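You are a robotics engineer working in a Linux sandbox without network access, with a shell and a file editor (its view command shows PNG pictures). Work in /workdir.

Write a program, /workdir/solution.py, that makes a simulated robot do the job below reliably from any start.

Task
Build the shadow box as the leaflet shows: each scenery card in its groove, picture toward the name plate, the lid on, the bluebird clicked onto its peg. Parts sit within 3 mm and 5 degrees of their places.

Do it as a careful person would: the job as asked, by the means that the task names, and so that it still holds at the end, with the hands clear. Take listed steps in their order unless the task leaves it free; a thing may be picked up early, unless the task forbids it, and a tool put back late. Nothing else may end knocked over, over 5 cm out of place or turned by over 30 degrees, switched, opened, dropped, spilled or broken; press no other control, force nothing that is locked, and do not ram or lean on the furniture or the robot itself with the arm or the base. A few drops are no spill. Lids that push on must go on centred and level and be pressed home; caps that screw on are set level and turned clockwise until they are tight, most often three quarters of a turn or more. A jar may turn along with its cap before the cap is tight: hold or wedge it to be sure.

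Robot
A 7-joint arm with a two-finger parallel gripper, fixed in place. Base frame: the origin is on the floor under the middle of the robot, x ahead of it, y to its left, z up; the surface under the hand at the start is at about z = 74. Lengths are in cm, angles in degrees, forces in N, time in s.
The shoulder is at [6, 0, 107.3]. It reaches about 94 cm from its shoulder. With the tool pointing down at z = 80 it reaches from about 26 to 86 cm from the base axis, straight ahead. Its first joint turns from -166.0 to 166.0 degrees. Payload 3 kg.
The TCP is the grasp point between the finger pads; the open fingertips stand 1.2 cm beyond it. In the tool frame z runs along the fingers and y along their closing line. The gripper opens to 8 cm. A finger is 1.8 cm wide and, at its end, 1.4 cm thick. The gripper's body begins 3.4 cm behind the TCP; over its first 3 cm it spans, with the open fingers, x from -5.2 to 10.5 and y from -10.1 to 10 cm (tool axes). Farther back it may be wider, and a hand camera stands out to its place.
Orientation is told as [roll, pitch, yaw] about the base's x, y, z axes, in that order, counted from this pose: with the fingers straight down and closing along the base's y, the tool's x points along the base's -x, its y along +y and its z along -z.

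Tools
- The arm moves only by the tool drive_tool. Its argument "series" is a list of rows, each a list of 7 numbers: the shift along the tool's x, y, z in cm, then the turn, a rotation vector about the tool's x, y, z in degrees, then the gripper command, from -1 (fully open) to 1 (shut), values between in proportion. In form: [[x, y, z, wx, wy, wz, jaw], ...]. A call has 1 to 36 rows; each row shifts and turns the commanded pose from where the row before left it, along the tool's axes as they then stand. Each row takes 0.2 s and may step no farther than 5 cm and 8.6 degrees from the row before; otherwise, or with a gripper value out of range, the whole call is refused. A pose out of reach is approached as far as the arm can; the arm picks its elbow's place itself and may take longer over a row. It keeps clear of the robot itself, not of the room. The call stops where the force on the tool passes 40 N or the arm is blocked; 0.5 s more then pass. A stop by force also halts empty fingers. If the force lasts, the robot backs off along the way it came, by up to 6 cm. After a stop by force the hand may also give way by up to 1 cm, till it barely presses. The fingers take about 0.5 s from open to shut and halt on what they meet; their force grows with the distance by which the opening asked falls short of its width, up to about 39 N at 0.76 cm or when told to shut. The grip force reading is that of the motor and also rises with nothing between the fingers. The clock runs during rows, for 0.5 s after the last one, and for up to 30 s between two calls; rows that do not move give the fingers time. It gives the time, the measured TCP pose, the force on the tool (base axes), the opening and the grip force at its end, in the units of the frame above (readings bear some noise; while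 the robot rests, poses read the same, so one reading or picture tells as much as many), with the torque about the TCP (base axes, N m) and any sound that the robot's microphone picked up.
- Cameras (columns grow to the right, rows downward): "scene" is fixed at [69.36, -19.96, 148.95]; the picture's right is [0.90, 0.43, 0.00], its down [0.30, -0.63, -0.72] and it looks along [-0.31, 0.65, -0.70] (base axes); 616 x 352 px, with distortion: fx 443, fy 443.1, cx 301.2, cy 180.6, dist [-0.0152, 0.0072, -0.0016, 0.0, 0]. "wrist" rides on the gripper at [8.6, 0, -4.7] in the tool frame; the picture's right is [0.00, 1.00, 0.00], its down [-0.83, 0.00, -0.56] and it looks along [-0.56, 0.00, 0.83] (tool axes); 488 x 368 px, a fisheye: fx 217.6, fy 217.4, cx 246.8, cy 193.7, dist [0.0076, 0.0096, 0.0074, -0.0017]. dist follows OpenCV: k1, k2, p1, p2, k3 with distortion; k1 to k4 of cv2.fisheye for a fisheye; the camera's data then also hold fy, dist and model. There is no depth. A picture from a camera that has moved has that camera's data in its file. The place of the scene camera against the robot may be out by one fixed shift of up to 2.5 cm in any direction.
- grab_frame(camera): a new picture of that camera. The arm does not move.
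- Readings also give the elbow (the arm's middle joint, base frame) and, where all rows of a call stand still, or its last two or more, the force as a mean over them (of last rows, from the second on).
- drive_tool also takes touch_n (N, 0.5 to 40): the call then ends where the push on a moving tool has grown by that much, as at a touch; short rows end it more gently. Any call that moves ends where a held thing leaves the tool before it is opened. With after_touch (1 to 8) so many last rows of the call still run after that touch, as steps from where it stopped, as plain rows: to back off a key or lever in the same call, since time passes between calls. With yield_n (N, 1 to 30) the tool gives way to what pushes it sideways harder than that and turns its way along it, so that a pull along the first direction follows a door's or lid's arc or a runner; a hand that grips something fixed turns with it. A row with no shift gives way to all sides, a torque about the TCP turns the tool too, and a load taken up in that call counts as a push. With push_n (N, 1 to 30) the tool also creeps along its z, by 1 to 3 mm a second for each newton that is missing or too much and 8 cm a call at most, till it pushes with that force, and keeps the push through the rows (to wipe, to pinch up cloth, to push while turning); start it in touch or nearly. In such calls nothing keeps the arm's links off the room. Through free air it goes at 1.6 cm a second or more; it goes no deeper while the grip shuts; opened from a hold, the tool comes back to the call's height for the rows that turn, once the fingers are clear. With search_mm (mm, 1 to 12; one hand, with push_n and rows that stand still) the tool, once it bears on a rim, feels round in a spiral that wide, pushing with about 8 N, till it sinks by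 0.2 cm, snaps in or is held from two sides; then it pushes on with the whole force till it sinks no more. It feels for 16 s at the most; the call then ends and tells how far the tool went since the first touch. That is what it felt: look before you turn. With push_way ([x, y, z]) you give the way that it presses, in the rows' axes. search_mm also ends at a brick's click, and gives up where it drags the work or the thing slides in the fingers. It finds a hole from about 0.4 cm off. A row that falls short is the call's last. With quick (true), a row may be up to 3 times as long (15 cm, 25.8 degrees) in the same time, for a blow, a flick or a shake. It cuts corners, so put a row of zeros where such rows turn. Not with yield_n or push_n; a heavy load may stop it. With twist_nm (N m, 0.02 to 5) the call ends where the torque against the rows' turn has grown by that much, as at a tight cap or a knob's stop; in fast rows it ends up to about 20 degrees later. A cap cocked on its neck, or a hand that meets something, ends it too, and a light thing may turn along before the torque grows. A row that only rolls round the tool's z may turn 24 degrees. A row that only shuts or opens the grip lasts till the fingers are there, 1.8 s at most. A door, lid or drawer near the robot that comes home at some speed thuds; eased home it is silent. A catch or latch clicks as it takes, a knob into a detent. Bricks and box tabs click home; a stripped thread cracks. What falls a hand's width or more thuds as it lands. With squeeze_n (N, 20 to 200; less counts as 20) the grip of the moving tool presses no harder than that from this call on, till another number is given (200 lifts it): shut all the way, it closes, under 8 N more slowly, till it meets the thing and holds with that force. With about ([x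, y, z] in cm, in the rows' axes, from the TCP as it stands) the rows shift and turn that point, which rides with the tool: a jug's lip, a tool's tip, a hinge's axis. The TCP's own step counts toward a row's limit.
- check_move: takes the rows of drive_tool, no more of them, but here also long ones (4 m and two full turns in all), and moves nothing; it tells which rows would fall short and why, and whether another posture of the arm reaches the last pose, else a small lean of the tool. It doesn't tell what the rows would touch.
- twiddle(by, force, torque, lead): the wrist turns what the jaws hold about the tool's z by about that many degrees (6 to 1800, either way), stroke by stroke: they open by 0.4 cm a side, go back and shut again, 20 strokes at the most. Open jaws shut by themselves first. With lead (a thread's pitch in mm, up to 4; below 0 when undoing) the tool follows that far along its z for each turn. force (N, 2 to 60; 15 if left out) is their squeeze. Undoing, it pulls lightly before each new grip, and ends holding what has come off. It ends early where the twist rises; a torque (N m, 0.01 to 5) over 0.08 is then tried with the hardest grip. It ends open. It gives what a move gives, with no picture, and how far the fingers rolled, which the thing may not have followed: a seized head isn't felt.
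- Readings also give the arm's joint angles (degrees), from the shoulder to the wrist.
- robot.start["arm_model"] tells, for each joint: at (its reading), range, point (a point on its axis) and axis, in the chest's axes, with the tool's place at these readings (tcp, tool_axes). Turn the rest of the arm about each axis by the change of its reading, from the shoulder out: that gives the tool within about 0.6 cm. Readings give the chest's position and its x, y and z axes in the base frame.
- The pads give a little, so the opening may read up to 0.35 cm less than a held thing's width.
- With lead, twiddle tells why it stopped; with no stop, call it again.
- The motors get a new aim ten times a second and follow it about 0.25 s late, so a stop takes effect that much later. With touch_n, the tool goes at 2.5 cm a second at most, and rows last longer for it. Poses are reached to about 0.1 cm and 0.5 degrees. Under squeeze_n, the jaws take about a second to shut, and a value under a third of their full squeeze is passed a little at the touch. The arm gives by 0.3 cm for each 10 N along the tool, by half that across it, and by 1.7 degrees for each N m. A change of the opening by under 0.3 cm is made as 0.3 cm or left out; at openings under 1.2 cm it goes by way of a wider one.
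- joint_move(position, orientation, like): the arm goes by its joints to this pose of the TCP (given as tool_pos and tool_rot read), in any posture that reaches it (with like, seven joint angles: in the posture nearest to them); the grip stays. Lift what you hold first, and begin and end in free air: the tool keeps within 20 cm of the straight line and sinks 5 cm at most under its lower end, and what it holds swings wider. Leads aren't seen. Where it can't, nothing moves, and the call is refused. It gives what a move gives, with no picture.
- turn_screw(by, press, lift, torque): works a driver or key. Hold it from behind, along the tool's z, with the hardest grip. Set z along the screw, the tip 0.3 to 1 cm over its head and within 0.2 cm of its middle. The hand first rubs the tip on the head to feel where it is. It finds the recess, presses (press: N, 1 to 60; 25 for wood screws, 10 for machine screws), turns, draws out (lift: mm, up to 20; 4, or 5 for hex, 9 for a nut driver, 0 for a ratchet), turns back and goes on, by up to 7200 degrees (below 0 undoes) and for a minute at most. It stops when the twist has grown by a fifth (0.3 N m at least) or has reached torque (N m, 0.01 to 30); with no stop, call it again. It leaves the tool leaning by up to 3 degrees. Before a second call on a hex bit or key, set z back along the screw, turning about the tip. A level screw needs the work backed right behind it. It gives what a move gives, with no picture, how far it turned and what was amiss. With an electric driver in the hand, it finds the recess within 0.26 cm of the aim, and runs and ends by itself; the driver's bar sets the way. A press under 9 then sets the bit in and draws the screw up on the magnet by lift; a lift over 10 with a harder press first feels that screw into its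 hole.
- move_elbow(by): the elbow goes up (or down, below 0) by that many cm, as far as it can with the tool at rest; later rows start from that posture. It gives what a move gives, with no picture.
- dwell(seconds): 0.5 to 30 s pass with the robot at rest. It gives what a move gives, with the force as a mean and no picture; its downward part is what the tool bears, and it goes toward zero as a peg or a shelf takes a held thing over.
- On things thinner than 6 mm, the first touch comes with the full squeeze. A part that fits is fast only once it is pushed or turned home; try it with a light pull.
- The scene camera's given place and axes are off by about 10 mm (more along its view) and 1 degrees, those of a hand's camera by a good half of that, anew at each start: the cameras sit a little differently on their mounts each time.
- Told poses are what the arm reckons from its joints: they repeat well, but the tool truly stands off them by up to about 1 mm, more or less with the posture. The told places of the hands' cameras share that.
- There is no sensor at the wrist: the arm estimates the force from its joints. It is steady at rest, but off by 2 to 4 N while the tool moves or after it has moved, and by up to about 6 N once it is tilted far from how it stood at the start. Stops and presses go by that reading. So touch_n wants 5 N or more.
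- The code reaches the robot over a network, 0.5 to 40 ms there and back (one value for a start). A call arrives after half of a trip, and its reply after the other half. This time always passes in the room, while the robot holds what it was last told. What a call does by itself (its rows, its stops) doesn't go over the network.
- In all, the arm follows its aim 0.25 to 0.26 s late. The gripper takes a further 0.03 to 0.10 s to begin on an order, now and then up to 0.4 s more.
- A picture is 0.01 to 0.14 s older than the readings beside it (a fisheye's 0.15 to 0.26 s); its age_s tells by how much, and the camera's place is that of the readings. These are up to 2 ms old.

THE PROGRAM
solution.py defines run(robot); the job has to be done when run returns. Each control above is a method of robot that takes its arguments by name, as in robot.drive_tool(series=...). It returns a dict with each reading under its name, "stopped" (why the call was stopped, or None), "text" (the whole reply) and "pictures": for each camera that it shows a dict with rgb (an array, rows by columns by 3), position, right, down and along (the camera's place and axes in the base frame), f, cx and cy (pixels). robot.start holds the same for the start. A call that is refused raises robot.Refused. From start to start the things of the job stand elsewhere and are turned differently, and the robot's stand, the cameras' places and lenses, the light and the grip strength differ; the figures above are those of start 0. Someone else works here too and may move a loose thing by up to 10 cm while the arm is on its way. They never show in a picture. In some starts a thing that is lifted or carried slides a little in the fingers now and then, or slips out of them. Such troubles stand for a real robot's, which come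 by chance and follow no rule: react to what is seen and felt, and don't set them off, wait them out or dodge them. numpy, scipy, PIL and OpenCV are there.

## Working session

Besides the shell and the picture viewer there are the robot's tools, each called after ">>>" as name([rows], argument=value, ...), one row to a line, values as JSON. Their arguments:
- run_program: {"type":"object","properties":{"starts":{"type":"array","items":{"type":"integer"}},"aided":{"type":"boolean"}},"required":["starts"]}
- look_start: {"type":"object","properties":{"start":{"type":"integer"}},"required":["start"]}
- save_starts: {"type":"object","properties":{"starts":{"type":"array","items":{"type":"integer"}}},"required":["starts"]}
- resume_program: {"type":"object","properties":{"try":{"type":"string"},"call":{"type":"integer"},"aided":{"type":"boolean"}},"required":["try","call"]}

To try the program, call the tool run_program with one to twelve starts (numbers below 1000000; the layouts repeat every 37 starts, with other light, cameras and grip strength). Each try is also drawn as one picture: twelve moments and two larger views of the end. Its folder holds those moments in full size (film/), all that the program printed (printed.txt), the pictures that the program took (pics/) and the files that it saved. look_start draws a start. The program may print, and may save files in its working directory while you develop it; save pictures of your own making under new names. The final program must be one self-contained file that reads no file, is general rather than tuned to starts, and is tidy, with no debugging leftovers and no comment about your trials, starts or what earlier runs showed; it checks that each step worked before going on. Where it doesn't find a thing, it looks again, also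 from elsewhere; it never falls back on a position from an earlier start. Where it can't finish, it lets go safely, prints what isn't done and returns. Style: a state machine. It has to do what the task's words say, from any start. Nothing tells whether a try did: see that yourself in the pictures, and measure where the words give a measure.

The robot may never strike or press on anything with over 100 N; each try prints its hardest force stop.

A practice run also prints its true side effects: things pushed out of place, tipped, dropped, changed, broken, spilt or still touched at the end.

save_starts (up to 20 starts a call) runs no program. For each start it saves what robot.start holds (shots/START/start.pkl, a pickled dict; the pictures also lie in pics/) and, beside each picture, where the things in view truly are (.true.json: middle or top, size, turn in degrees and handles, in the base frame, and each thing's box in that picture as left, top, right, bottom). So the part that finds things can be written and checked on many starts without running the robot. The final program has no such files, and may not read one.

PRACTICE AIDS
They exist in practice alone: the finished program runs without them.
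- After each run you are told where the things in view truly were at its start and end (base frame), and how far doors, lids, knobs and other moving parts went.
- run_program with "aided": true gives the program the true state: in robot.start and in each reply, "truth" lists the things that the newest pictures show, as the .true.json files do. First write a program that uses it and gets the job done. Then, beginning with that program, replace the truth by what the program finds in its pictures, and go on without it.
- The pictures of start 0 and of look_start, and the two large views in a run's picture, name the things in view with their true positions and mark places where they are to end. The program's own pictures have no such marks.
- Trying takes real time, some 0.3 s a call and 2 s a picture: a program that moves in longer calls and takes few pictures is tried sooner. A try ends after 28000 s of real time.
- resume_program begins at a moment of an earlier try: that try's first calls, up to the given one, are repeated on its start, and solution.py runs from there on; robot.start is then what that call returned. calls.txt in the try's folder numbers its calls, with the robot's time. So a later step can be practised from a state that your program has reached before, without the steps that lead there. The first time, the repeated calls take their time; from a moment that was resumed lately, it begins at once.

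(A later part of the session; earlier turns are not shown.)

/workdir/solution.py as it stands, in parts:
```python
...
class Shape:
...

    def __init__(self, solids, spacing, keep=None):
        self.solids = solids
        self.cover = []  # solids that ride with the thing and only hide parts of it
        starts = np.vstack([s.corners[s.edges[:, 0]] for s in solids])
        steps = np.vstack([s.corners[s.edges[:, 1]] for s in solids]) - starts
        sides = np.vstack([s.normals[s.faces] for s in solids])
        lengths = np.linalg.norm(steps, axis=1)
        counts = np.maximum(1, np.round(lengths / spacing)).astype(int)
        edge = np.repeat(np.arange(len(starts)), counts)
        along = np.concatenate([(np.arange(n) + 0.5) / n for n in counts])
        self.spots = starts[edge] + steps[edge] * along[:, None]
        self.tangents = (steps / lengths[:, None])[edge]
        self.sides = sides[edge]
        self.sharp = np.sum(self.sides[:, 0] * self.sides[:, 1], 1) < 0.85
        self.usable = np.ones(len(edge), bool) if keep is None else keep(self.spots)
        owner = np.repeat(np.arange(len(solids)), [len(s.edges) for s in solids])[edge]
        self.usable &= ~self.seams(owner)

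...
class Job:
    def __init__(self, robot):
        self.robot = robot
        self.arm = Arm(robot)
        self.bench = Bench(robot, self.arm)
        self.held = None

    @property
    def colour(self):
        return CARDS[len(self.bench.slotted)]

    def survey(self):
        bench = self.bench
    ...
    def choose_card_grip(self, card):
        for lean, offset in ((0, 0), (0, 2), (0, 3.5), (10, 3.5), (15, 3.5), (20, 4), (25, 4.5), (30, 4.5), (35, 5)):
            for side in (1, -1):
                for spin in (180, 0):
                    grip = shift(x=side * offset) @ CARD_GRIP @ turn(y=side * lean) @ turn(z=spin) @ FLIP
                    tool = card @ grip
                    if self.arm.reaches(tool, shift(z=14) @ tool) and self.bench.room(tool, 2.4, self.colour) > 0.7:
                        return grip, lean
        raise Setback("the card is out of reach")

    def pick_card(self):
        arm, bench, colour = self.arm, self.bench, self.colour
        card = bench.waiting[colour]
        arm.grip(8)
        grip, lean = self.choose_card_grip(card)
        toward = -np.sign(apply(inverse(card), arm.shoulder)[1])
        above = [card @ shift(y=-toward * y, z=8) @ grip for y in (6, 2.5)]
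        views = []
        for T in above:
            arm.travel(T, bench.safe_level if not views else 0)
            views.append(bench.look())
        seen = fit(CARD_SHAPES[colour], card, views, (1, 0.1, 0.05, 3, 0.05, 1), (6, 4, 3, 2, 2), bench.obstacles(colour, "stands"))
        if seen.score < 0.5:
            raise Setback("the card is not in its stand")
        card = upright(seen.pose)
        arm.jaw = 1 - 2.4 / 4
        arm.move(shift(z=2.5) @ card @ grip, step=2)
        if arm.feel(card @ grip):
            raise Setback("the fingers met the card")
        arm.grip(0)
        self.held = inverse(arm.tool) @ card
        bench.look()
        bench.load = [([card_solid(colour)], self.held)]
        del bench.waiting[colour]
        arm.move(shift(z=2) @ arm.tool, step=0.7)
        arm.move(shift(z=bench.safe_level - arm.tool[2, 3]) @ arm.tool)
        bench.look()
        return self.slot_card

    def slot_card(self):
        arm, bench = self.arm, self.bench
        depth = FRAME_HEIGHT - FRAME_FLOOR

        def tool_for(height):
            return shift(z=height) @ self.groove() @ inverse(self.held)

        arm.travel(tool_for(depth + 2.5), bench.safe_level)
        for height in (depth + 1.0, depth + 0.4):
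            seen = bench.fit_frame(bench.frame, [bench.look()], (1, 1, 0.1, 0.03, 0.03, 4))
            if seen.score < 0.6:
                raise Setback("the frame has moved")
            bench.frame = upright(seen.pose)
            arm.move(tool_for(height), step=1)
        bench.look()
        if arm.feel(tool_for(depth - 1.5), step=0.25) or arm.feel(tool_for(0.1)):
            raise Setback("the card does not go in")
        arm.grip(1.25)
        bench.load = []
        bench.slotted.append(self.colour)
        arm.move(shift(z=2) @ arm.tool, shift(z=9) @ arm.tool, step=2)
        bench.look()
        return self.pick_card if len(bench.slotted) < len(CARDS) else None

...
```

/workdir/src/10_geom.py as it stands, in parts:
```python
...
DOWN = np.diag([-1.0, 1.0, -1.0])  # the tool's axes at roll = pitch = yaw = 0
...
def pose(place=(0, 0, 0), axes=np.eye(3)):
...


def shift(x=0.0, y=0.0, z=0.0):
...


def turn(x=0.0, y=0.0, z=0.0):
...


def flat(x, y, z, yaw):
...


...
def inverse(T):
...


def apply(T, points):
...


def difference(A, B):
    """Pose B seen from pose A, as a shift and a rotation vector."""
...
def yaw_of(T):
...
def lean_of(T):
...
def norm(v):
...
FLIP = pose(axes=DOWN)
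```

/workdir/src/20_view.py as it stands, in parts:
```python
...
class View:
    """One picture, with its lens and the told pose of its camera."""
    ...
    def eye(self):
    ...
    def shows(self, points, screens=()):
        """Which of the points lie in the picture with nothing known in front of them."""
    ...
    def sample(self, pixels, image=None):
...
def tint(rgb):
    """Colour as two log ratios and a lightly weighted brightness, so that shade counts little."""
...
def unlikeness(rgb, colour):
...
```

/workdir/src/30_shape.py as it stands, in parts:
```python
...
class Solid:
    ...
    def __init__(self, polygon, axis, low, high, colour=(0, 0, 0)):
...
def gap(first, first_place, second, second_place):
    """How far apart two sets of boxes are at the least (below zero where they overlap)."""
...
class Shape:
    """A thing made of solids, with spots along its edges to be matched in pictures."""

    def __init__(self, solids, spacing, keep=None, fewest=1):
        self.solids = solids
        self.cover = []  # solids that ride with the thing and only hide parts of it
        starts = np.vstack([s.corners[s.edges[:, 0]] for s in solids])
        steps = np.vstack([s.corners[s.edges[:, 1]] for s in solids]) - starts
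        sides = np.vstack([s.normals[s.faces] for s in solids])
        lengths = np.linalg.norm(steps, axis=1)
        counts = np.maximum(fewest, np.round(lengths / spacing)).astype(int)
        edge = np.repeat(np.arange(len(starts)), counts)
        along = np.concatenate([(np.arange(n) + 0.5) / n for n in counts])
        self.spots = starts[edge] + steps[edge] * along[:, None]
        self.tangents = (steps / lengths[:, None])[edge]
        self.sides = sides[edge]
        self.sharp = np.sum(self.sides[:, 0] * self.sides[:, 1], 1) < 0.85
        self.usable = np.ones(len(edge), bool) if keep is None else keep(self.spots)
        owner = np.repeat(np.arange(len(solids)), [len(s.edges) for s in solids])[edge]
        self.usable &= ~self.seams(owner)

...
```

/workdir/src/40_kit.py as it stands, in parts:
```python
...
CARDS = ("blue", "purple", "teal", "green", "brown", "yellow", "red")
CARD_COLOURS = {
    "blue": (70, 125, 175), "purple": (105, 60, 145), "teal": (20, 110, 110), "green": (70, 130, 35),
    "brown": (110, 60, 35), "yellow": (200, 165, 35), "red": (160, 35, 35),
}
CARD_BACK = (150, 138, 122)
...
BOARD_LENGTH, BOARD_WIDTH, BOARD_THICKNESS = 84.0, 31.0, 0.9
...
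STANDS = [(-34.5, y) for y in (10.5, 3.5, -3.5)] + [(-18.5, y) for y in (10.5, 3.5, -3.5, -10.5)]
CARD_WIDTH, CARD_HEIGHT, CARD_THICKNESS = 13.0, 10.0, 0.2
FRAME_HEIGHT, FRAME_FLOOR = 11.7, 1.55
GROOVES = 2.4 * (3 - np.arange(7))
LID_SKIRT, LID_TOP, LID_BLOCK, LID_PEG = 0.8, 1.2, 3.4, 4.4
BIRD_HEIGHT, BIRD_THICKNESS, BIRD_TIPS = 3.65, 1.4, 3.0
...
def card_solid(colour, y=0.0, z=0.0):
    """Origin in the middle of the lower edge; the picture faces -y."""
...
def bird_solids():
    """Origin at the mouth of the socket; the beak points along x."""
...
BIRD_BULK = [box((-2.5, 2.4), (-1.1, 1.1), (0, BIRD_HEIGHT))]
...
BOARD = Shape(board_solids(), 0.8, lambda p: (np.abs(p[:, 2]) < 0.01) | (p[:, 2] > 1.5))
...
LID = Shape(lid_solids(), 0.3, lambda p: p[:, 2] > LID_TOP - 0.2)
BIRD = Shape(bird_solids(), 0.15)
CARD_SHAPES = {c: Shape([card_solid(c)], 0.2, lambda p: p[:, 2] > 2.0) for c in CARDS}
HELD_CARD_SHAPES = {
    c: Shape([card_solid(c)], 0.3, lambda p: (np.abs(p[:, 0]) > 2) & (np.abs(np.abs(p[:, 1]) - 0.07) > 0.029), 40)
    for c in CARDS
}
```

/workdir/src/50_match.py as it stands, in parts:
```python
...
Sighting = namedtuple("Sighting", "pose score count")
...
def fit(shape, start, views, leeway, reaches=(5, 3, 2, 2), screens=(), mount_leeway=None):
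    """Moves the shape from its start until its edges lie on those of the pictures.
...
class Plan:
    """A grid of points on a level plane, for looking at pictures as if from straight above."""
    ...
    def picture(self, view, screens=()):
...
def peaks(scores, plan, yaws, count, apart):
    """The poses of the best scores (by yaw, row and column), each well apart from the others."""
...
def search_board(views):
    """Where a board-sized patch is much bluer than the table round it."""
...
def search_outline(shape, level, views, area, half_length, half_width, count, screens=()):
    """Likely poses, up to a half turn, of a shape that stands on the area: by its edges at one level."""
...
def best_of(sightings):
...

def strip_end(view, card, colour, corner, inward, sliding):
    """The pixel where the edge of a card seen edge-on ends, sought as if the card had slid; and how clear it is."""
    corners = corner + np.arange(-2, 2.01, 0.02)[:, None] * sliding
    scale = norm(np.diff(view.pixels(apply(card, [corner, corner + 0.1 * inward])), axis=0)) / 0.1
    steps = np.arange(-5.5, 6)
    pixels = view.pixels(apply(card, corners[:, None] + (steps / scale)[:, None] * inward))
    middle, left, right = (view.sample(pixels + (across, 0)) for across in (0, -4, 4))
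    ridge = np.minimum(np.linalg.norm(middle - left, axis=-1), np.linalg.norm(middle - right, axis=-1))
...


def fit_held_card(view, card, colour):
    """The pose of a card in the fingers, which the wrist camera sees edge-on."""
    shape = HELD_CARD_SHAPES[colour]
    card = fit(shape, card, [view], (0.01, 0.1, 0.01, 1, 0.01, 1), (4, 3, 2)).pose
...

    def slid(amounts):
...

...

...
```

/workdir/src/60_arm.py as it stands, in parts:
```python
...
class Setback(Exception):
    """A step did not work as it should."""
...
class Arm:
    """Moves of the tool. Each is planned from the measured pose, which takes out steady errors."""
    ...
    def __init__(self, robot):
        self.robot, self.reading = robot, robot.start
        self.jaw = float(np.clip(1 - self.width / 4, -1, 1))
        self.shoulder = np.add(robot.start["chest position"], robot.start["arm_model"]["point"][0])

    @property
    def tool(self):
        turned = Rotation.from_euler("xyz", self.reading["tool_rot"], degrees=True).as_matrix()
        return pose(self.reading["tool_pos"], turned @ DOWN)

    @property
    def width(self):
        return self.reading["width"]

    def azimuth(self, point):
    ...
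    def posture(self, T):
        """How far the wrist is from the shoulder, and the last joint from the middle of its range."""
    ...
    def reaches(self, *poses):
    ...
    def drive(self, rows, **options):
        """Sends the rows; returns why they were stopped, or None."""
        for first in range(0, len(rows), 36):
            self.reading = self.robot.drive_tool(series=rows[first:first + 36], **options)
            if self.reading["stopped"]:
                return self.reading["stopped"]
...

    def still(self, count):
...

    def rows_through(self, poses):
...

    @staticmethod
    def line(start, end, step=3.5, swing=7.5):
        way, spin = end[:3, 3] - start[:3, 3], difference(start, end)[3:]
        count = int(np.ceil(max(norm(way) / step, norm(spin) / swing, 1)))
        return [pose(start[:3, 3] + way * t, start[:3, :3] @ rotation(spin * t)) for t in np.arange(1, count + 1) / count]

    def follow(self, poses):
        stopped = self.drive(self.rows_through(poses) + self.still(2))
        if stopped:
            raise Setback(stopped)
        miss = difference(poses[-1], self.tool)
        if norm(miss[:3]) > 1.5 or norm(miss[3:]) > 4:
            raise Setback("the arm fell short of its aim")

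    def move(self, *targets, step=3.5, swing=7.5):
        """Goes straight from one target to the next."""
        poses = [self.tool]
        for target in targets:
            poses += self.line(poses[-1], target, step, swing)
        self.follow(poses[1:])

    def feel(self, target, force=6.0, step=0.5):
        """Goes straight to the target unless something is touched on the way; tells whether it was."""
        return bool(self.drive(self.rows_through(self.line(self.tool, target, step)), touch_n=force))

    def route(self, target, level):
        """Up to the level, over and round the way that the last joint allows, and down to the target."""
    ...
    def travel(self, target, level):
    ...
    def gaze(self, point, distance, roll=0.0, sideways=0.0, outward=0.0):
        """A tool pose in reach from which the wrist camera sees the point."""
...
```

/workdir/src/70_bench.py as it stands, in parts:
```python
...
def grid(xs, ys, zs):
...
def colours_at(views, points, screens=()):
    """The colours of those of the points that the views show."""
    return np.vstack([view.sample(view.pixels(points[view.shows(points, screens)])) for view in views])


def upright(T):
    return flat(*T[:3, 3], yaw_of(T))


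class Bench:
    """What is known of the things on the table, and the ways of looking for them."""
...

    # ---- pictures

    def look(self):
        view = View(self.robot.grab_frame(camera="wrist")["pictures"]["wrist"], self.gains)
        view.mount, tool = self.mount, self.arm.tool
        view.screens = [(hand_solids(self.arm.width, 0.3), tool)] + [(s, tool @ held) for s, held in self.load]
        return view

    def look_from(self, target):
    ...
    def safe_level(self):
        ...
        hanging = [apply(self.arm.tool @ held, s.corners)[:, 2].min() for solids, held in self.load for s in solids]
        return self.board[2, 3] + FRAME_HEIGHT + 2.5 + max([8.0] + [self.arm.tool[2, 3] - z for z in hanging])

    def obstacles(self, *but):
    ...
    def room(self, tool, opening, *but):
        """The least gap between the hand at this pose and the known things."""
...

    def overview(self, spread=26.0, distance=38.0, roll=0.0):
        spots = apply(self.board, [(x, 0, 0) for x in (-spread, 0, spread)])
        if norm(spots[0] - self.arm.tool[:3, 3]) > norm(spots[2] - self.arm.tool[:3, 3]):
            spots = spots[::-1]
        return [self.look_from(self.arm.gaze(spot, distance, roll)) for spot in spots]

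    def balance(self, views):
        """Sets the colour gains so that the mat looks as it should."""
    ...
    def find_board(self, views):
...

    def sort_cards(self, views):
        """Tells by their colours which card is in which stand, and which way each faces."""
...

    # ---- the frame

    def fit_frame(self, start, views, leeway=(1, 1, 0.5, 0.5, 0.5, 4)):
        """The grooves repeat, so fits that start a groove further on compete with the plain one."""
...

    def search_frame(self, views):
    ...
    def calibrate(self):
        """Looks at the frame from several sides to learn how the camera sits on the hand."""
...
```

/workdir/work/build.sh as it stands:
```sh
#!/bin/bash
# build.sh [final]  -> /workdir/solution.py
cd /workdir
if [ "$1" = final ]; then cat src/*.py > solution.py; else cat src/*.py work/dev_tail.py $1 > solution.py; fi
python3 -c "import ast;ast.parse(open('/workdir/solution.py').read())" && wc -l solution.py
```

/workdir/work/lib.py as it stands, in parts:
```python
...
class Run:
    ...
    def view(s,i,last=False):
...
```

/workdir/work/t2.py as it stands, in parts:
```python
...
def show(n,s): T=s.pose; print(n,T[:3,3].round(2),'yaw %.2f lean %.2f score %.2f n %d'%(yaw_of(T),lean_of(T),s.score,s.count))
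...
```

```bash
cd /workdir; python3 - <<'E'
p='src/50_match.py'; s=open(p).read()
s=s[:s.index('def strip_end')]+'''def strip_end(view, card, corner, inward, sliding):
    """Where an edge of a card that is seen edge-on ends, sought as if the card had slid.

    Gives the picture row of that end, and how clearly it shows (0 to 1).
    """
    amounts = np.arange(-2, 2.01, 0.02)
    corners = corner + amounts[:, None] * sliding
    scale = norm(np.diff(view.pixels(apply(card, [corner, corner + 0.1 * inward])), axis=0)) / 0.1
    pixels = view.pixels(apply(card, corners[:, None] + (np.arange(-5.5, 6) / scale)[:, None] * inward))
    middle, left, right = (view.sample(pixels + (across, 0)) for across in (0, -4, 4))
    ridge = np.minimum(np.linalg.norm(middle - left, axis=-1), np.linalg.norm(middle - right, axis=-1))
    present = np.clip((ridge - 6) / 20, 0, 1)
    clear = present[:, 7:].mean(1) - present[:, :5].mean(1)
    rough = np.argmax(clear - 0.1 * np.abs(amounts))
    step = np.linalg.norm(middle[:, 6:8].mean(1) - middle[:, 4:6].mean(1), axis=-1)
    best = np.argmax(step * (np.abs(amounts - amounts[rough]) < 0.15))
    return view.pixels(apply(card, corners[best]))[1], clear[rough]


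def fit_held_card(view, card, colour):
    """The pose of a card in the fingers, from the line of its edge and the two ends of that line."""
    seen = fit(HELD_CARD_SHAPES[colour], card, [view], (0.01, 0.15, 0.01, 1, 0.01, 1), (4, 3, 2))
    x, z = np.array([np.sign(apply(inverse(card), view.eye)[0]), 0, 0]), np.array([0, 0, 1.0])
    corners = np.array([x * CARD_WIDTH / 2, z * CARD_HEIGHT - x * CARD_WIDTH / 2])
    rows, clear = np.transpose([strip_end(view, seen.pose, corners[0], z, x), strip_end(view, seen.pose, corners[1], x, z)])

    def slid(amounts):
        return seen.pose @ shift(amounts[0], 0, CARD_HEIGHT + amounts[1]) @ turn(y=amounts[2]) @ shift(z=-CARD_HEIGHT)

    def misses(amounts):
        found = (view.pixels(apply(slid(amounts), corners))[:, 1] - rows) / (0.3, 0.7)
        return np.r_[found * (clear > 0.5), amounts / (0.2, 0.4, 1.0)]

    return Sighting(slid(least_squares(misses, np.zeros(3)).x), seen.score * (clear[0] > 0.5), seen.count)
'''
open(p,'w').write(s)
p='src/40_kit.py'; s=open(p).read()
s=s[:s.index('HELD_CARD_SHAPES')]+'''HELD_CARD_SHAPES = {c: Shape([card_solid(c)], 0.2, lambda p: np.abs(p[:, 0]) > 2) for c in CARDS}
'''
open(p,'w').write(s)
p='src/30_shape.py'; s=open(p).read()
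s=s.replace("def __init__(self, solids, spacing, keep=None, fewest=1):","def __init__(self, solids, spacing, keep=None):")
s=s.replace("counts = np.maximum(fewest, np.round","counts = np.maximum(1, np.round")
open(p,'w').write(s)
E
cd work; python3 t5.py
```

```text
[[ 0.   -0.83 -0.56  8.55]
 [ 1.    0.    0.   -0.03]
 [ 0.   -0.56  0.83 -4.79]
 [ 0.    0.    0.    1.  ]]
12 blue [0.05 0.04 0.  ] [ 0.03  0.05  0.07 -0.   -0.05 -0.15] 0.88 [0.33 0.16 0.42] 0.69 [ 0.05  0.09 -0.2 ] 0.82 [-0.02 -0.08  2.37] 0.86 [ 0.12  0.27 -3.3 ] 0.85
13 blue [0.05 0.04 0.  ] [ 0.41  0.07  0.19  0.16 -0.9  -0.28] 0.84 [0.37 0.12 0.33] 0.68 [ 0.4   0.25 -0.98] 0.83 [0.35 0.09 1.56] 0.83 [ 0.49  0.43 -4.1 ] 0.83
14 blue [0.05 0.04 0.  ] [ 0.11  0.07  0.05  0.14 -0.24 -0.27] 0.87 [0.13 0.01 0.85] 0.63 [ 0.14  0.13 -0.4 ] 0.82 [ 0.09 -0.02  2.13] 0.81 [ 0.2   0.27 -3.48] 0.78
15 blue [0.05 0.04 0.  ] [ 0.17  0.07  0.08  0.19 -0.38 -0.29] 0.84 [0.13 0.01 0.85] 0.67 [ 0.19  0.17 -0.5 ] 0.83 [0.1  0.   2.13] 0.78 [ 0.26  0.3  -3.61] 0.81
20 purple [0.02 0.   0.2 ] [-0.1   0.08  0.01  0.26  0.23 -0.34] 0.93 [-0.1  -0.03  1.37] 0.72 [-0.11  0.05  0.14] 0.92 [-0.23 -0.14  2.85] 0.88 [-0.03  0.23 -3.  ] 0.90
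21 purple [0.02 0.   0.2 ] [ 0.36  0.08  0.24  0.22 -0.76 -0.29] 0.80 [0.33 0.16 0.42] 0.65 [ 0.36  0.25 -0.88] 0.82 [0.27 0.08 1.75] 0.77 [ 0.41  0.43 -3.93] 0.79
22 purple [0.02 0.   0.2 ] [ 0.18  0.04  0.14 -0.   -0.38 -0.25] 0.83 [0.16 0.08 0.8 ] 0.66 [ 0.19  0.17 -0.5 ] 0.77 [0.12 0.01 2.09] 0.78 [ 0.27  0.36 -3.62] 0.76
23 purple [0.02 0.   0.2 ] [ 0.1   0.07  0.12  0.15 -0.19 -0.26] 0.87 [0.07 0.04 0.99] 0.67 [ 0.09  0.11 -0.3 ] 0.83 [ 0.03 -0.03  2.28] 0.80 [ 0.18  0.33 -3.44] 0.82
28 teal [-0.04  0.01  0.  ] [ 0.03 -0.05  0.11 -0.1  -0.08 -0.32] 0.81 [0.11 0.09 0.84] 0.65 [-0.04  0.17  0.16] 0.87 [-0.1   0.32  2.66] 0.73 [ 0.18 -0.13 -3.66] 0.74
29 teal [-0.04  0.01  0.  ] [-0.49 -0.07  0.57 -0.18  0.99 -0.3 ] 0.87 [-0.42 -0.24  2.14] 0.78 [-0.48  0.38  1.12] 0.85 [-0.57  0.72  3.61] 0.79 [-0.44  0.34 -2.36] 0.59
30 teal [-0.04  0.01  0.  ] [-0.44 -0.05  0.77 -0.09  0.8  -0.25] 0.79 [ 0.48 -0.07  0.05] 0.00 [-0.38  0.26  0.93] 0.88 [-0.48  0.95  3.37] 0.60 [-0.25 -0.42 -2.57] 0.52
31 teal [-0.04  0.01  0.  ] [-0.27 -0.08  0.7  -0.24  0.44 -0.29] 0.89 [-0.32  0.78  1.63] 0.83 [-0.29  0.72  0.61] 0.88 [-0.35  0.9   3.11] 0.78 [-0.2   0.49 -2.97] 0.68
```

```bash
cd /workdir; python3 - <<'E'
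p='src/60_arm.py'; s=open(p).read()
s=s.replace('''        self.robot, self.reading = robot, robot.start
        self.jaw = float(np.clip(1 - self.width / 4, -1, 1))
        self.shoulder = np.add(robot.start["chest position"], robot.start["arm_model"]["point"][0])

    @property
    def tool(self):
        turned = Rotation.from_euler("xyz", self.reading["tool_rot"], degrees=True).as_matrix()
        return pose(self.reading["tool_pos"], turned @ DOWN)

    @property
    def width(self):
        return self.reading["width"]
''','''        self.robot = robot
        self.note(robot.start)
        self.jaw = float(np.clip(1 - self.width / 4, -1, 1))
        self.shoulder = np.add(robot.start["chest position"], robot.start["arm_model"]["point"][0])
        self.from_camera = inverse(View(robot.start["pictures"]["wrist"]).told) @ self.tool

    def note(self, reading):
        turned = Rotation.from_euler("xyz", reading["tool_rot"], degrees=True).as_matrix()
        self.reading, self.tool, self.width = reading, pose(reading["tool_pos"], turned @ DOWN), reading["width"]
''')
s=s.replace('''            self.reading = self.robot.drive_tool(series=rows[first:first + 36], **options)
''','''            self.note(self.robot.drive_tool(series=rows[first:first + 36], **options))
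''')
s=s.replace('''    def move(self, *targets, step=3.5, swing=7.5):
        """Goes straight from one target to the next."""
        poses = [self.tool]
        for target in targets:
            poses += self.line(poses[-1], target, step, swing)
        self.follow(poses[1:])

    def feel(self, target, force=6.0, step=0.5):
        """Goes straight to the target unless something is touched on the way; tells whether it was."""
        return bool(self.drive(self.rows_through(self.line(self.tool, target, step)), touch_n=force))
''','''    def lines(self, targets, step, swing=7.5):
        poses = [self.tool]
        for target in targets:
            poses += self.line(poses[-1], target, step, swing)
        return poses[1:]

    def move(self, *targets, step=3.5):
        """Goes straight from one target to the next."""
        self.follow(self.lines(targets, step))

    def rise(self, height, step=3.5):
        self.move(shift(z=height) @ self.tool, step=step)

    def feel(self, *targets, force=6.0, step=0.5):
        """Goes straight to the targets unless something is touched on the way; tells whether it was."""
        return bool(self.drive(self.rows_through(self.lines(targets, step)), touch_n=force))

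    def manages(self, poses):
        """Asks the robot whether it can follow these poses from where it is."""
        rows = self.rows_through(poses)
        return self.robot.check_move(series=rows)["text"]
''')
open(p,'w').write(s)

p='src/70_bench.py'; s=open(p).read()
s=s.replace('''        view.mount, tool = self.mount, self.arm.tool
''','''        view.mount = self.mount
        tool = self.arm.tool = view.told @ self.arm.from_camera
''')
s=s.replace("FRAME_HEIGHT + 2.5 + max([8.0]","FRAME_HEIGHT + 3 + max([8.0]")
s=s.replace('''    def overview(self, spread=26.0, distance=38.0, roll=0.0):
        spots = apply(self.board, [(x, 0, 0) for x in (-spread, 0, spread)])
        if norm(spots[0] - self.arm.tool[:3, 3]) > norm(spots[2] - self.arm.tool[:3, 3]):
            spots = spots[::-1]
        return [self.look_from(self.arm.gaze(spot, distance, roll)) for spot in spots]
''','''    def overview(self, roll=0.0, outward=0.0):
        spots = apply(self.board, [(x, 0, 0) for x in (-26, 0, 26)])
        if norm(spots[0] - self.arm.tool[:3, 3]) > norm(spots[2] - self.arm.tool[:3, 3]):
            spots = spots[::-1]
        return [self.look_from(self.arm.gaze(spot, 38, roll, 0, outward)) for spot in spots]

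    def clear_spots(self, solids, level_poses, *but):
        """Poses on the mat where these solids would stand clear of the known things, the roomiest first."""
        spots = []
        for x, y, _ in grid(np.arange(-36, 37, 4.0), np.arange(-10, 11, 4.0), 0):
            for place in level_poses:
                spot = self.board @ shift(x, y) @ place
                corners = apply(inverse(self.board) @ spot, np.vstack([s.corners for s in solids]))
                if np.all(np.abs(corners[:, :2]) < (BOARD_LENGTH / 2 - 1, BOARD_WIDTH / 2 - 1)):
                    spots.append((min(gap(solids, spot, *thing) for thing in self.obstacles(*but)), spot))
        return [spot for room, spot in sorted(spots, key=lambda s: -s[0]) if room > 2.5]
''')
s=s[:s.index('    def sort_cards')]+'''    @staticmethod
    def face_costs(card, views, screens=()):
        """How unlike each of the cards this one looks: as it is taken to stand, and turned round."""
        costs = np.zeros((2, len(CARDS)))
        for face, side in enumerate((-1, 1)):
            band = apply(card, grid(np.arange(-5.5, 5.6, 0.5), side * 0.12, (9.0, 9.25, 9.5)))
            ways = [apply(inverse(card), view.eye) - (0, 0, CARD_HEIGHT) for view in views]
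            facing = [view for view, way in zip(views, ways) if side * way[1] > 0.25 * norm(way)]
            colours = colours_at(facing, band, screens)
            if len(colours) > 10:
                seen = np.median(colours, axis=0)
                costs[face] += [unlikeness(seen, CARD_COLOURS[colour]) for colour in CARDS]
                costs[1 - face] += unlikeness(seen, CARD_BACK)
        return costs

    def sort_cards(self):
        """Tells by their colours which card is in which stand."""
        stands = [self.board @ shift(x, y) for x, y in STANDS]
        middle = np.mean([place[:3, 3] for place in stands], axis=0) + (0, 0, CARD_HEIGHT)
        views = [self.look_from(self.arm.gaze(middle, 30, 0, 0, 25))]
        screens = [([card_solid(CARDS[0])], place) for place in stands]
        costs = np.array([self.face_costs(place, views, screens) for place in stands])
        for row, column in zip(*linear_sum_assignment(costs.min(1))):
            self.waiting[CARDS[column]] = stands[row]

'''+s[s.index('    # ---- the frame'):]
s=s.replace('''    return np.vstack([view.sample(view.pixels(points[view.shows(points, screens)])) for view in views])''','''    seen = [view.sample(view.pixels(points[view.shows(points, screens)])) for view in views]
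    return np.vstack([np.zeros((0, 3)), *seen])''')
s=s.rstrip()+'''

    def track_frame(self, view):
        """Brings the frame's pose up to date from a close view."""
        seen = self.fit_frame(self.frame, [view], (1, 1, 0.1, 0.03, 0.03, 4))
        if seen.score < 0.6:
            raise Setback("the frame has moved")
        self.frame = upright(seen.pose)

    # ---- the lid and the bird

    def search_lid(self, views):
        screens = self.obstacles("lid", "bird", "stands")
        starts = search_outline(LID, LID_TOP, views, self.board, 55, 22, 4, screens)
        best = best_of(fit(LID, start, views, (1, 1, 0.5, 3, 3, 4), (6, 4, 3, 2), screens) for start in starts)
        if best.score < 0.5:
            raise Setback("the lid is not in sight")
        self.lid = best.pose

    def bird_spots(self, views):
        """Places on the table where blue and orange paint lie side by side, the likeliest first."""
        plan = Plan(self.board @ shift(z=1), 62, 27, 0.25)
        total, weight = 0, 1e-6
        for view in views:
            rgb, seen = plan.picture(view, self.obstacles("bird", "stands", "lid"))
            seen &= (plan.ys < BOARD_WIDTH / 2 + 4)[:, None]
            blue, orange = (cv2.GaussianBlur(np.float32(seen & mask), None, 5) for mask in bird_paint(rgb))
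            trust = seen / np.sum((plan.points - view.eye) ** 2, -1)
            total, weight = total + trust * blue * np.sqrt(orange + 0.002), weight + trust
        return [spot[:3, 3] for spot in peaks((total / weight)[None], plan, np.zeros(1), 3, 6.0)]

    def fit_bird(self, spot, views):
        """The pose of the bird near this spot, lying on either side or standing."""
        normal, moment = np.zeros((3, 3)), np.zeros(3)
        for view in views:
            pixels = grid(np.arange(view.rgb.shape[1]), np.arange(view.rgb.shape[0]), 0)[:, :2]
            rays = view.rays(pixels[np.logical_or(*bird_paint(view.rgb)).ravel()])
            rays = rays[np.linalg.norm(np.cross(rays, spot - view.eye), axis=1) < 4]
            if len(rays) < 100:
                return Sighting(pose(spot), 0.0, 0)
            ray = rays.mean(0) / norm(rays.mean(0))
            across = np.eye(3) - np.outer(ray, ray)
            normal, moment = normal + across, moment + across @ view.eye
        middle = np.linalg.solve(normal + 0.01 * np.eye(3), moment + 0.01 * spot)
        starts = [flat(*middle, yaw) @ turn(x=tilt) @ shift(z=-2.4) for yaw in range(0, 360, 20) for tilt in (99, -99, 0)]
        rough = sorted((fit(ROUGH_BIRD, start, views, (0.5, 0.5, 0.5, 12, 12, 12), (8, 5, 3)) for start in starts),
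                       key=lambda s: -s.score)
        return best_of(fit(BIRD, s.pose, views, (0.5, 0.5, 0.5, 12, 12, 12), (5, 3, 2, 2)) for s in rough[:4])

    def look_at_bird(self, spot):
        views = [self.look_from(self.arm.gaze(spot, 21, roll)) for roll in (45, -135)]
        return self.fit_bird(spot, views)

    def search_bird(self, views):
        for spot in self.bird_spots(views):
            seen = self.look_at_bird(spot)
            if seen.score > 0.55:
                self.bird = seen.pose
                return
        raise Setback("the bird is not in sight")
'''
s=s.replace('''def upright(T):''','''def bird_paint(rgb):
    """Masks of what looks like the bird's blue and like its orange."""
    red, blue, _ = np.moveaxis(tint(rgb), -1, 0)
    return (blue - red > 0.55) & (blue > 0.2), (red > 0.45) & (blue < -0.3) & (rgb[..., 0] > 110)


def upright(T):''')
open(p,'w').write(s)
p='src/40_kit.py'; s=open(p).read()
s=s.replace('''BIRD = Shape(bird_solids(), 0.15)
''','''BIRD = Shape(bird_solids(), 0.15)
ROUGH_BIRD = Shape(BIRD.solids, 0.4)
''')
open(p,'w').write(s)
E
cat > src/80_job.py <<'E'


# ---------------------------------------------------------------- the job

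CARD_GRIP = shift(z=CARD_HEIGHT - 0.3)
LID_GRIP = shift(z=2.65)
BIRD_GRIP = shift(z=2.5)


class Job:
    def __init__(self, robot):
        self.robot = robot
        self.arm = Arm(robot)
        self.bench = Bench(robot, self.arm)
        self.held = None

    @property
    def colour(self):
        return CARDS[len(self.bench.slotted)]

    def hold(self, solids, place):
        self.held = inverse(self.arm.tool) @ place
        self.bench.load = [(solids, self.held)]

    def let_go(self, opening):
        self.arm.grip(opening)
        self.held, self.bench.load = None, []

    def lift(self):
        self.arm.rise(2, step=0.7)
        self.arm.rise(max(self.bench.safe_level - self.arm.tool[2, 3], 1))

    def take(self, tool, opening, along=(0, 0, 1)):
        """Comes in along a line with the jaws at this opening, and shuts them."""
        self.arm.jaw = 1 - opening / 4
        self.arm.move(pose(3 * np.array(along)) @ tool, step=2)
        if self.arm.feel(tool):
            raise Setback("the fingers met something")
        self.arm.grip(0)

    # ---- finding things

    def survey(self):
        bench = self.bench
        bench.board = search_board([View(picture) for picture in self.robot.start["pictures"].values()])
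        views = bench.overview()
        bench.find_board(views)
        bench.balance(views)
        bench.search_frame(views)
        bench.calibrate()
        for view in views:
            view.mount = bench.mount
        bench.board = upright(fit(BOARD, bench.board, views, (1, 1, 0.3, 0.1, 0.1, 2), (5, 3, 2, 2)).pose)
        bench.search_lid(views)
        bench.bird = pose(bench.bird_spots(views)[0])
        bench.sort_cards()
        return self.pick_card

    # ---- cards

    def groove(self):
        return self.bench.frame @ shift(0, GROOVES[CARDS.index(self.colour)], FRAME_FLOOR)

    def choose_card_grip(self, card):
        """The plainest grip on the card's upper edge that is in reach; a far card needs a leaning hand."""
        for lean, offset in ((0, 0), (0, 2), (10, 3), (15, 3.5), (20, 4), (25, 4.5), (30, 4.5), (35, 5)):
            for spin in (180, 0):
                for side in (1, -1):
                    grip = shift(x=side * offset) @ CARD_GRIP @ turn(y=side * lean) @ turn(z=spin) @ FLIP
                    tool = card @ grip
                    if self.arm.reaches(tool, shift(z=14) @ tool) and self.bench.room(tool, 2.4, self.colour) > 0.6:
                        return grip
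        raise Setback("the card is out of reach")

    def hold_card(self, card):
        """The pads centre the card and turn it parallel to themselves."""
        local = inverse(self.arm.tool) @ card
        x, z = (local[:3, k] * (1, 0, 1) for k in (0, 2))
        axes = np.c_[x, np.cross(z, x), z]
        self.hold([card_solid(self.colour)], self.arm.tool @ pose(local[:3, 3] * (1, 0, 1), Rotation.from_matrix(axes).as_matrix()))

    def pick_card(self):
        arm, bench, colour = self.arm, self.bench, self.colour
        card = bench.waiting[colour]
        grip = self.choose_card_grip(card)
        near = np.sign(apply(inverse(card), arm.shoulder)[1])
        arm.jaw = -1.0
        views = [bench.look_from(card @ shift(y=near * 6.5, z=8) @ grip)]
        arm.move(card @ shift(y=near * 2.5, z=7) @ grip)
        views.append(bench.look())
        if bench.face_costs(card, views)[:, CARDS.index(colour)].argmin():
            card = card @ turn(z=180)
        seen = fit(CARD_SHAPES[colour], card, views, (1, 0.1, 0.05, 3, 0.05, 1), (6, 4, 3, 2, 2), bench.obstacles(colour, "stands"))
        if seen.score < 0.6:
            raise Setback("the card is not in its stand")
        card = bench.waiting[colour] = upright(seen.pose)
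        self.take(card @ self.choose_card_grip(card), 2.4)
        self.hold_card(card)
        del bench.waiting[colour]
        bench.look()
        self.lift()
        bench.look()
        return self.slot_card if lean_of(self.held @ FLIP) < 3 else self.regrip_card

    def regrip_card(self):
        """Stands the card on the mat and takes it anew, with the hand upright over its middle."""
        arm, bench = self.arm, self.bench
        plain = CARD_GRIP @ turn(z=180 * (self.held[0, 0] > 0)) @ FLIP
        for spot in bench.clear_spots([card_solid(self.colour)], [turn(z=yaw) for yaw in range(0, 360, 45)]):
            tools = spot @ inverse(self.held), spot @ plain
            if arm.reaches(*tools) and all(abs(arm.posture(T)[1]) < 120 and bench.room(T, 1.3) > 2 for T in tools):
                break
        else:
            raise Setback("there is no room to stand the card")
        arm.travel(shift(z=3) @ tools[0], bench.safe_level)
        bench.look()
        arm.feel(shift(z=-1) @ tools[0], step=0.3)
        spot = upright(arm.tool @ self.held)
        spot[2, 3] = bench.board[2, 3]
        self.let_go(1.25)
        arm.move(spot @ plain, step=1)
        arm.grip(0)
        self.hold_card(spot)
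        self.lift()
        return self.slot_card

    def slot_card(self):
        arm, bench = self.arm, self.bench
        depth = FRAME_HEIGHT - FRAME_FLOOR

        def tool_for(height):
            return shift(z=height) @ self.groove() @ inverse(self.held)

        view = bench.look_from(tool_for(depth + 3) @ shift(x=-4))
        bench.track_frame(view)
        view.screens = []
        self.debug = fit_held_card(view, arm.tool @ self.held, self.colour)
        print("   held", difference(arm.tool @ self.held, self.debug.pose), self.debug.score)
        arm.move(tool_for(depth + 1.0), step=2)
        bench.track_frame(bench.look())
        if arm.feel(tool_for(depth + 0.6), tool_for(depth - 1.5), step=0.3) or arm.feel(tool_for(0.1)):
            raise Setback("the card does not go in")
        self.let_go(1.25)
        bench.slotted.append(self.colour)
        arm.move(shift(z=2) @ arm.tool, shift(z=9) @ arm.tool, step=2)
        bench.look()
        return self.pick_card if len(bench.slotted) < len(CARDS) else self.pick_lid

    # ---- the lid

    def lid_seat(self):
        return self.bench.frame @ shift(z=FRAME_HEIGHT - LID_SKIRT)

    def pick_lid(self):
        arm, bench = self.arm, self.bench
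        choices = []
        for spin in (90, 270, 0, 180):
            grip, opening = LID_GRIP @ turn(z=spin) @ FLIP, 4.6 if spin % 180 else 7.2
            tool = bench.lid @ grip
            if arm.reaches(tool):
                merit = min(bench.room(tool, opening, "lid"), 3) - abs(arm.posture(tool)[1]) / 200 - opening / 10
                choices.append((merit, grip, opening))
        _, grip, opening = max(choices, key=lambda c: c[0])
        arm.jaw = -1.0
        for height in (13, 5):
            arm.travel(shift(z=height) @ bench.lid @ grip, bench.safe_level if height > 10 else 0)
            seen = fit(LID, bench.lid, [bench.look()], (1, 1, 0.5, 3, 3, 4), (8, 5, 3, 2, 2), bench.obstacles("lid", "bird"))
            if seen.score < 0.6:
                raise Setback("the lid has moved")
            bench.lid = seen.pose
        self.take(bench.lid @ grip, opening)
        self.hold(LID.solids, bench.lid)
        bench.lid = None
        self.lift()
        return self.seat_lid

    def seat_lid(self):
        arm, bench = self.arm, self.bench
        flip = min((0, 180), key=lambda a: abs(arm.posture(self.lid_seat() @ turn(z=a) @ inverse(self.held))[1]))

        def tool_for(height):
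            return shift(z=height) @ self.lid_seat() @ turn(z=flip) @ inverse(self.held)

        for height in (8, 2.5):
            arm.travel(tool_for(height), bench.safe_level if height > 5 else 0)
            view = bench.look()
            bench.track_frame(view)
            view.screens = view.screens[:1]
            seen = fit(LID, arm.tool @ self.held, [view], (0.5, 0.5, 0.5, 3, 3, 3), (8, 5, 3, 2, 2))
            if seen.score < 0.6:
                raise Setback("the lid is not in the fingers")
            self.hold(LID.solids, seen.pose)
        arm.feel(tool_for(1.6), tool_for(-0.5), step=0.3)
        print("   lid", difference(self.lid_seat() @ turn(z=flip), arm.tool @ self.held))
        arm.drive(arm.still(10), push_n=20)
        print("   lid", difference(self.lid_seat() @ turn(z=flip), arm.tool @ self.held), arm.reading["text"])
        bench.lid = self.lid_seat()
        arm.rise(0.4)
        self.let_go(arm.width + 2)
        arm.rise(9)
        seen = fit(LID, bench.lid, [bench.look()], (0.5, 0.5, 0.5, 3, 3, 3), (8, 5, 3, 2, 2))
        bench.lid = seen.pose
        return self.find_bird

    # ---- the bird

    def find_bird(self):
        bench = self.bench
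        self.arm.jaw = -1.0
        seen = bench.look_at_bird(bench.bird[:3, 3])
        if seen.score < 0.55:
            bench.search_bird(bench.overview())
        else:
            bench.bird = seen.pose
        return self.pick_bird if lean_of(bench.bird) < 20 else self.pinch_bird

    def pinch_for(self, bird, lean, spin):
        """The tool on the beak and the tail of the lying bird, leaning toward its head."""
        tips = apply(bird, (0, 0, BIRD_TIPS))
        across = bird[:3, 0] * (1, 1, 0) / norm(bird[:2, 0])
        head = np.cross(across, (0, 0, 1))
        head *= np.sign(head @ bird[:3, 2])
        down = -np.cos(np.radians(lean)) * np.array([0, 0, 1]) - np.sin(np.radians(lean)) * head
        side = np.cross(down, np.cross(head, down))
        side = side / norm(side) * spin
        axes = np.c_[side, np.cross(down, side), down]
        lowest = np.max(np.abs(axes[2, ::2]) @ (0.9, 1.2))
        floor = apply(bird, np.vstack([s.corners for s in BIRD.solids]))[:, 2].min()
        return pose((*tips[:2], max(floor + lowest + 0.2, tips[2] + 0.5)), axes)

    def pinch_bird(self):
        arm, bench = self.arm, self.bench
        tool = self.pinch_for(bench.bird, 28, 1)
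        print("   pinch", tool, arm.posture(tool), bench.room(tool, 7.5, "bird"))
        above = shift(z=5) @ tool
        print(arm.manages([shift(z=12) @ tool, above, tool]))
        arm.travel(above, bench.safe_level)
        seen = fit(BIRD, bench.bird, [bench.look()], (0.3, 0.3, 0.3, 3, 3, 3), (6, 4, 3, 2, 2))
        self.take(tool, 7.5)
        self.hold(BIRD.solids, bench.bird)
        bench.bird = None
        arm.rise(4, step=1)
        view = bench.look()
        view.screens = view.screens[:1]
        seen = fit(BIRD, arm.tool @ self.held, [view], (0.3, 0.3, 0.3, 8, 8, 8), (8, 6, 4, 3, 2, 2))
        self.hold(BIRD.solids, seen.pose)
        return self.stand_bird

    def stand_bird(self):
        arm, bench = self.arm, self.bench
        spot = bench.clear_spots(BIRD_BULK, [np.eye(4)])[0]
        options = []
        for yaw in range(0, 360, 15):
            for tilt in (-12, 12):
                tool = spot @ turn(z=yaw) @ turn(x=tilt) @ inverse(self.held)
                outward = tool[:2, 2] @ spot[:2, 3] / norm(spot[:2, 3])
                options.append((lean_of(tool @ FLIP) + 50 * abs(outward) + abs(arm.posture(tool)[1]) / 10, tool))
        tool = min(options, key=lambda o: o[0])[1]
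        print("   stand", tool, arm.posture(tool), bench.room(tool, 7.5))
        print(arm.manages([shift(z=12) @ tool, tool]))
        arm.travel(shift(z=3) @ tool, bench.safe_level)
        bench.look()
        arm.feel(shift(z=0.3) @ tool, step=0.3)
        bench.bird = upright(arm.tool @ self.held)
        bench.bird[2, 3] = bench.board[2, 3]
        self.let_go(7.5)
        arm.rise(5)
        bench.look()
        return self.find_bird

    def pick_bird(self):
        arm, bench = self.arm, self.bench
        bird = bench.bird = upright(bench.bird)
        grips = [BIRD_GRIP @ turn(z=spin) @ FLIP for spin in (0, 180)]
        grip = min(grips, key=lambda g: max(abs(arm.posture(T @ g)[1]) for T in (bird, bench.frame)))
        arm.travel(shift(z=5) @ bird @ grip, bench.safe_level)
        seen = fit(BIRD, bird, [bench.look()], (0.5, 0.5, 0.05, 0.1, 0.1, 5), (6, 4, 3, 2, 2))
        bird = upright(seen.pose)
        self.take(bird @ grip, 4)
        self.hold(BIRD.solids, bird)
        bench.bird = None
        self.lift()
        return self.peg_bird

    def peg_bird(self):
        arm, bench = self.arm, self.bench

        def tool_for(height):
            return flat(*apply(bench.lid, (0, 0, LID_BLOCK + height)), yaw_of(bench.frame)) @ inverse(self.held)

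        for height in (7, 2.5):
            arm.travel(tool_for(height), bench.safe_level if height > 5 else 0)
            view = bench.look()
            bench.lid = fit(LID, bench.lid, [view], (0.5, 0.5, 0.1, 0.3, 0.3, 3), (8, 5, 3, 2, 2)).pose
            view.screens = view.screens[:1]
            seen = fit(BIRD, arm.tool @ self.held, [view], (0.2, 0.1, 0.2, 1, 3, 1), (6, 4, 3, 2, 2))
        arm.feel(tool_for(1.6), tool_for(-0.3), step=0.2)
        print("   bird", difference(tool_for(0), arm.tool))
        arm.drive(arm.still(10), push_n=27, search_mm=3)
        print("   bird", difference(tool_for(0), arm.tool), arm.reading["text"])
        arm.rise(0.5)
        self.let_go(4)
        arm.rise(8)
        bench.look()
        return None

    def run(self):
        state = self.survey
        while state:
            state = state()


def run(robot):
    Job(robot).run()
E
work/build.sh; cd work; cat > t6.py <<'E'
from t2 import *
M=pickle.load(open('m35.pkl','rb'))
class A: pass
b=Bench(None,None); r=Run('008'); vs=[r.view(i,True) for i in (0,1,2)]; b.board=r.V[-1]['board']; b.frame=r.V[-1]['frame']
t=time.time(); b.search_lid(vs); print(b.lid,time.time()-t); print(b.bird_spots(vs),time.time()-t)
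def V(i):
    v=view(i,r.V[-1]['gains']); v.mount=M; return v
show('bird',b.fit_bird(b.bird_spots(vs)[0],[V(23),V(29)])); print(time.time()-t)
b.bird=pose(b.bird_spots(vs)[0]); b.waiting=r.V[9]['waiting']
print(b.clear_spots([card_solid('blue')], [turn(z=yaw) for yaw in range(0, 360, 45)])[0],time.time()-t)
E
python3 t6.py
```

```text
1362 solution.py
[[ 0.7   0.71  0.01 57.91]
 [-0.71  0.7   0.   18.08]
 [-0.   -0.01  1.   74.91]
 [ 0.    0.    0.    1.  ]] 1.1218037605285645
[array([22.48, 73.49, 75.84]), array([26.89, 69.06, 75.84]), array([63.82, -2.46, 75.84])] 1.2377939224243164
bird [22.48 73.49 75.84] yaw 0.00 lean 0.00 score 0.00 n 0
1.372140645980835
[[ 0.71 -0.71  0.   62.77]
 [ 0.71  0.71  0.    1.79]
 [ 0.    0.    1.   74.84]
 [ 0.    0.    0.    1.  ]] 2.759690284729004
```

```bash
cd /workdir; python3 - <<'E'
p='src/70_bench.py'; s=open(p).read()
s=s.replace('''            seen &= (plan.ys < BOARD_WIDTH / 2 + 4)[:, None]
''','''            seen = cv2.erode(np.uint8(seen), np.ones((7, 7))).astype(bool) & (plan.ys < BOARD_WIDTH / 2 + 4)[:, None]
''')
open(p,'w').write(s)
p='src/80_job.py'; s=open(p).read()
s=s.replace('''        bench.search_lid(views)
        bench.bird = pose(bench.bird_spots(views)[0])
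        bench.sort_cards()
''','''        bench.sort_cards()
        bench.search_lid(views)
        bench.bird = pose(bench.bird_spots(views)[0])
''')
open(p,'w').write(s)
E
work/build.sh; cd work; sed -i 's/^t=time.time(); b.search_lid/b.waiting=r.V[9]["waiting"]; t=time.time(); b.search_lid/' t6.py; python3 t6.py
```

```text
1362 solution.py
[[ 0.7   0.71  0.01 57.91]
 [-0.71  0.7   0.   18.08]
 [-0.   -0.01  1.   74.91]
 [ 0.    0.    0.    1.  ]] 1.3236536979675293
[array([63.82, -2.46, 75.84]), array([68.6 ,  1.6 , 75.84]), array([59.38, -6.86, 75.84])] 1.5387003421783447
bird [62.27 -0.07 76.22] yaw 40.80 lean 99.08 score 0.75 n 568
2.9278104305267334
[[ 0.71 -0.71  0.   71.27]
 [ 0.71  0.71  0.   10.25]
 [ 0.    0.    1.   74.84]
 [ 0.    0.    0.    1.  ]] 4.447579383850098
```

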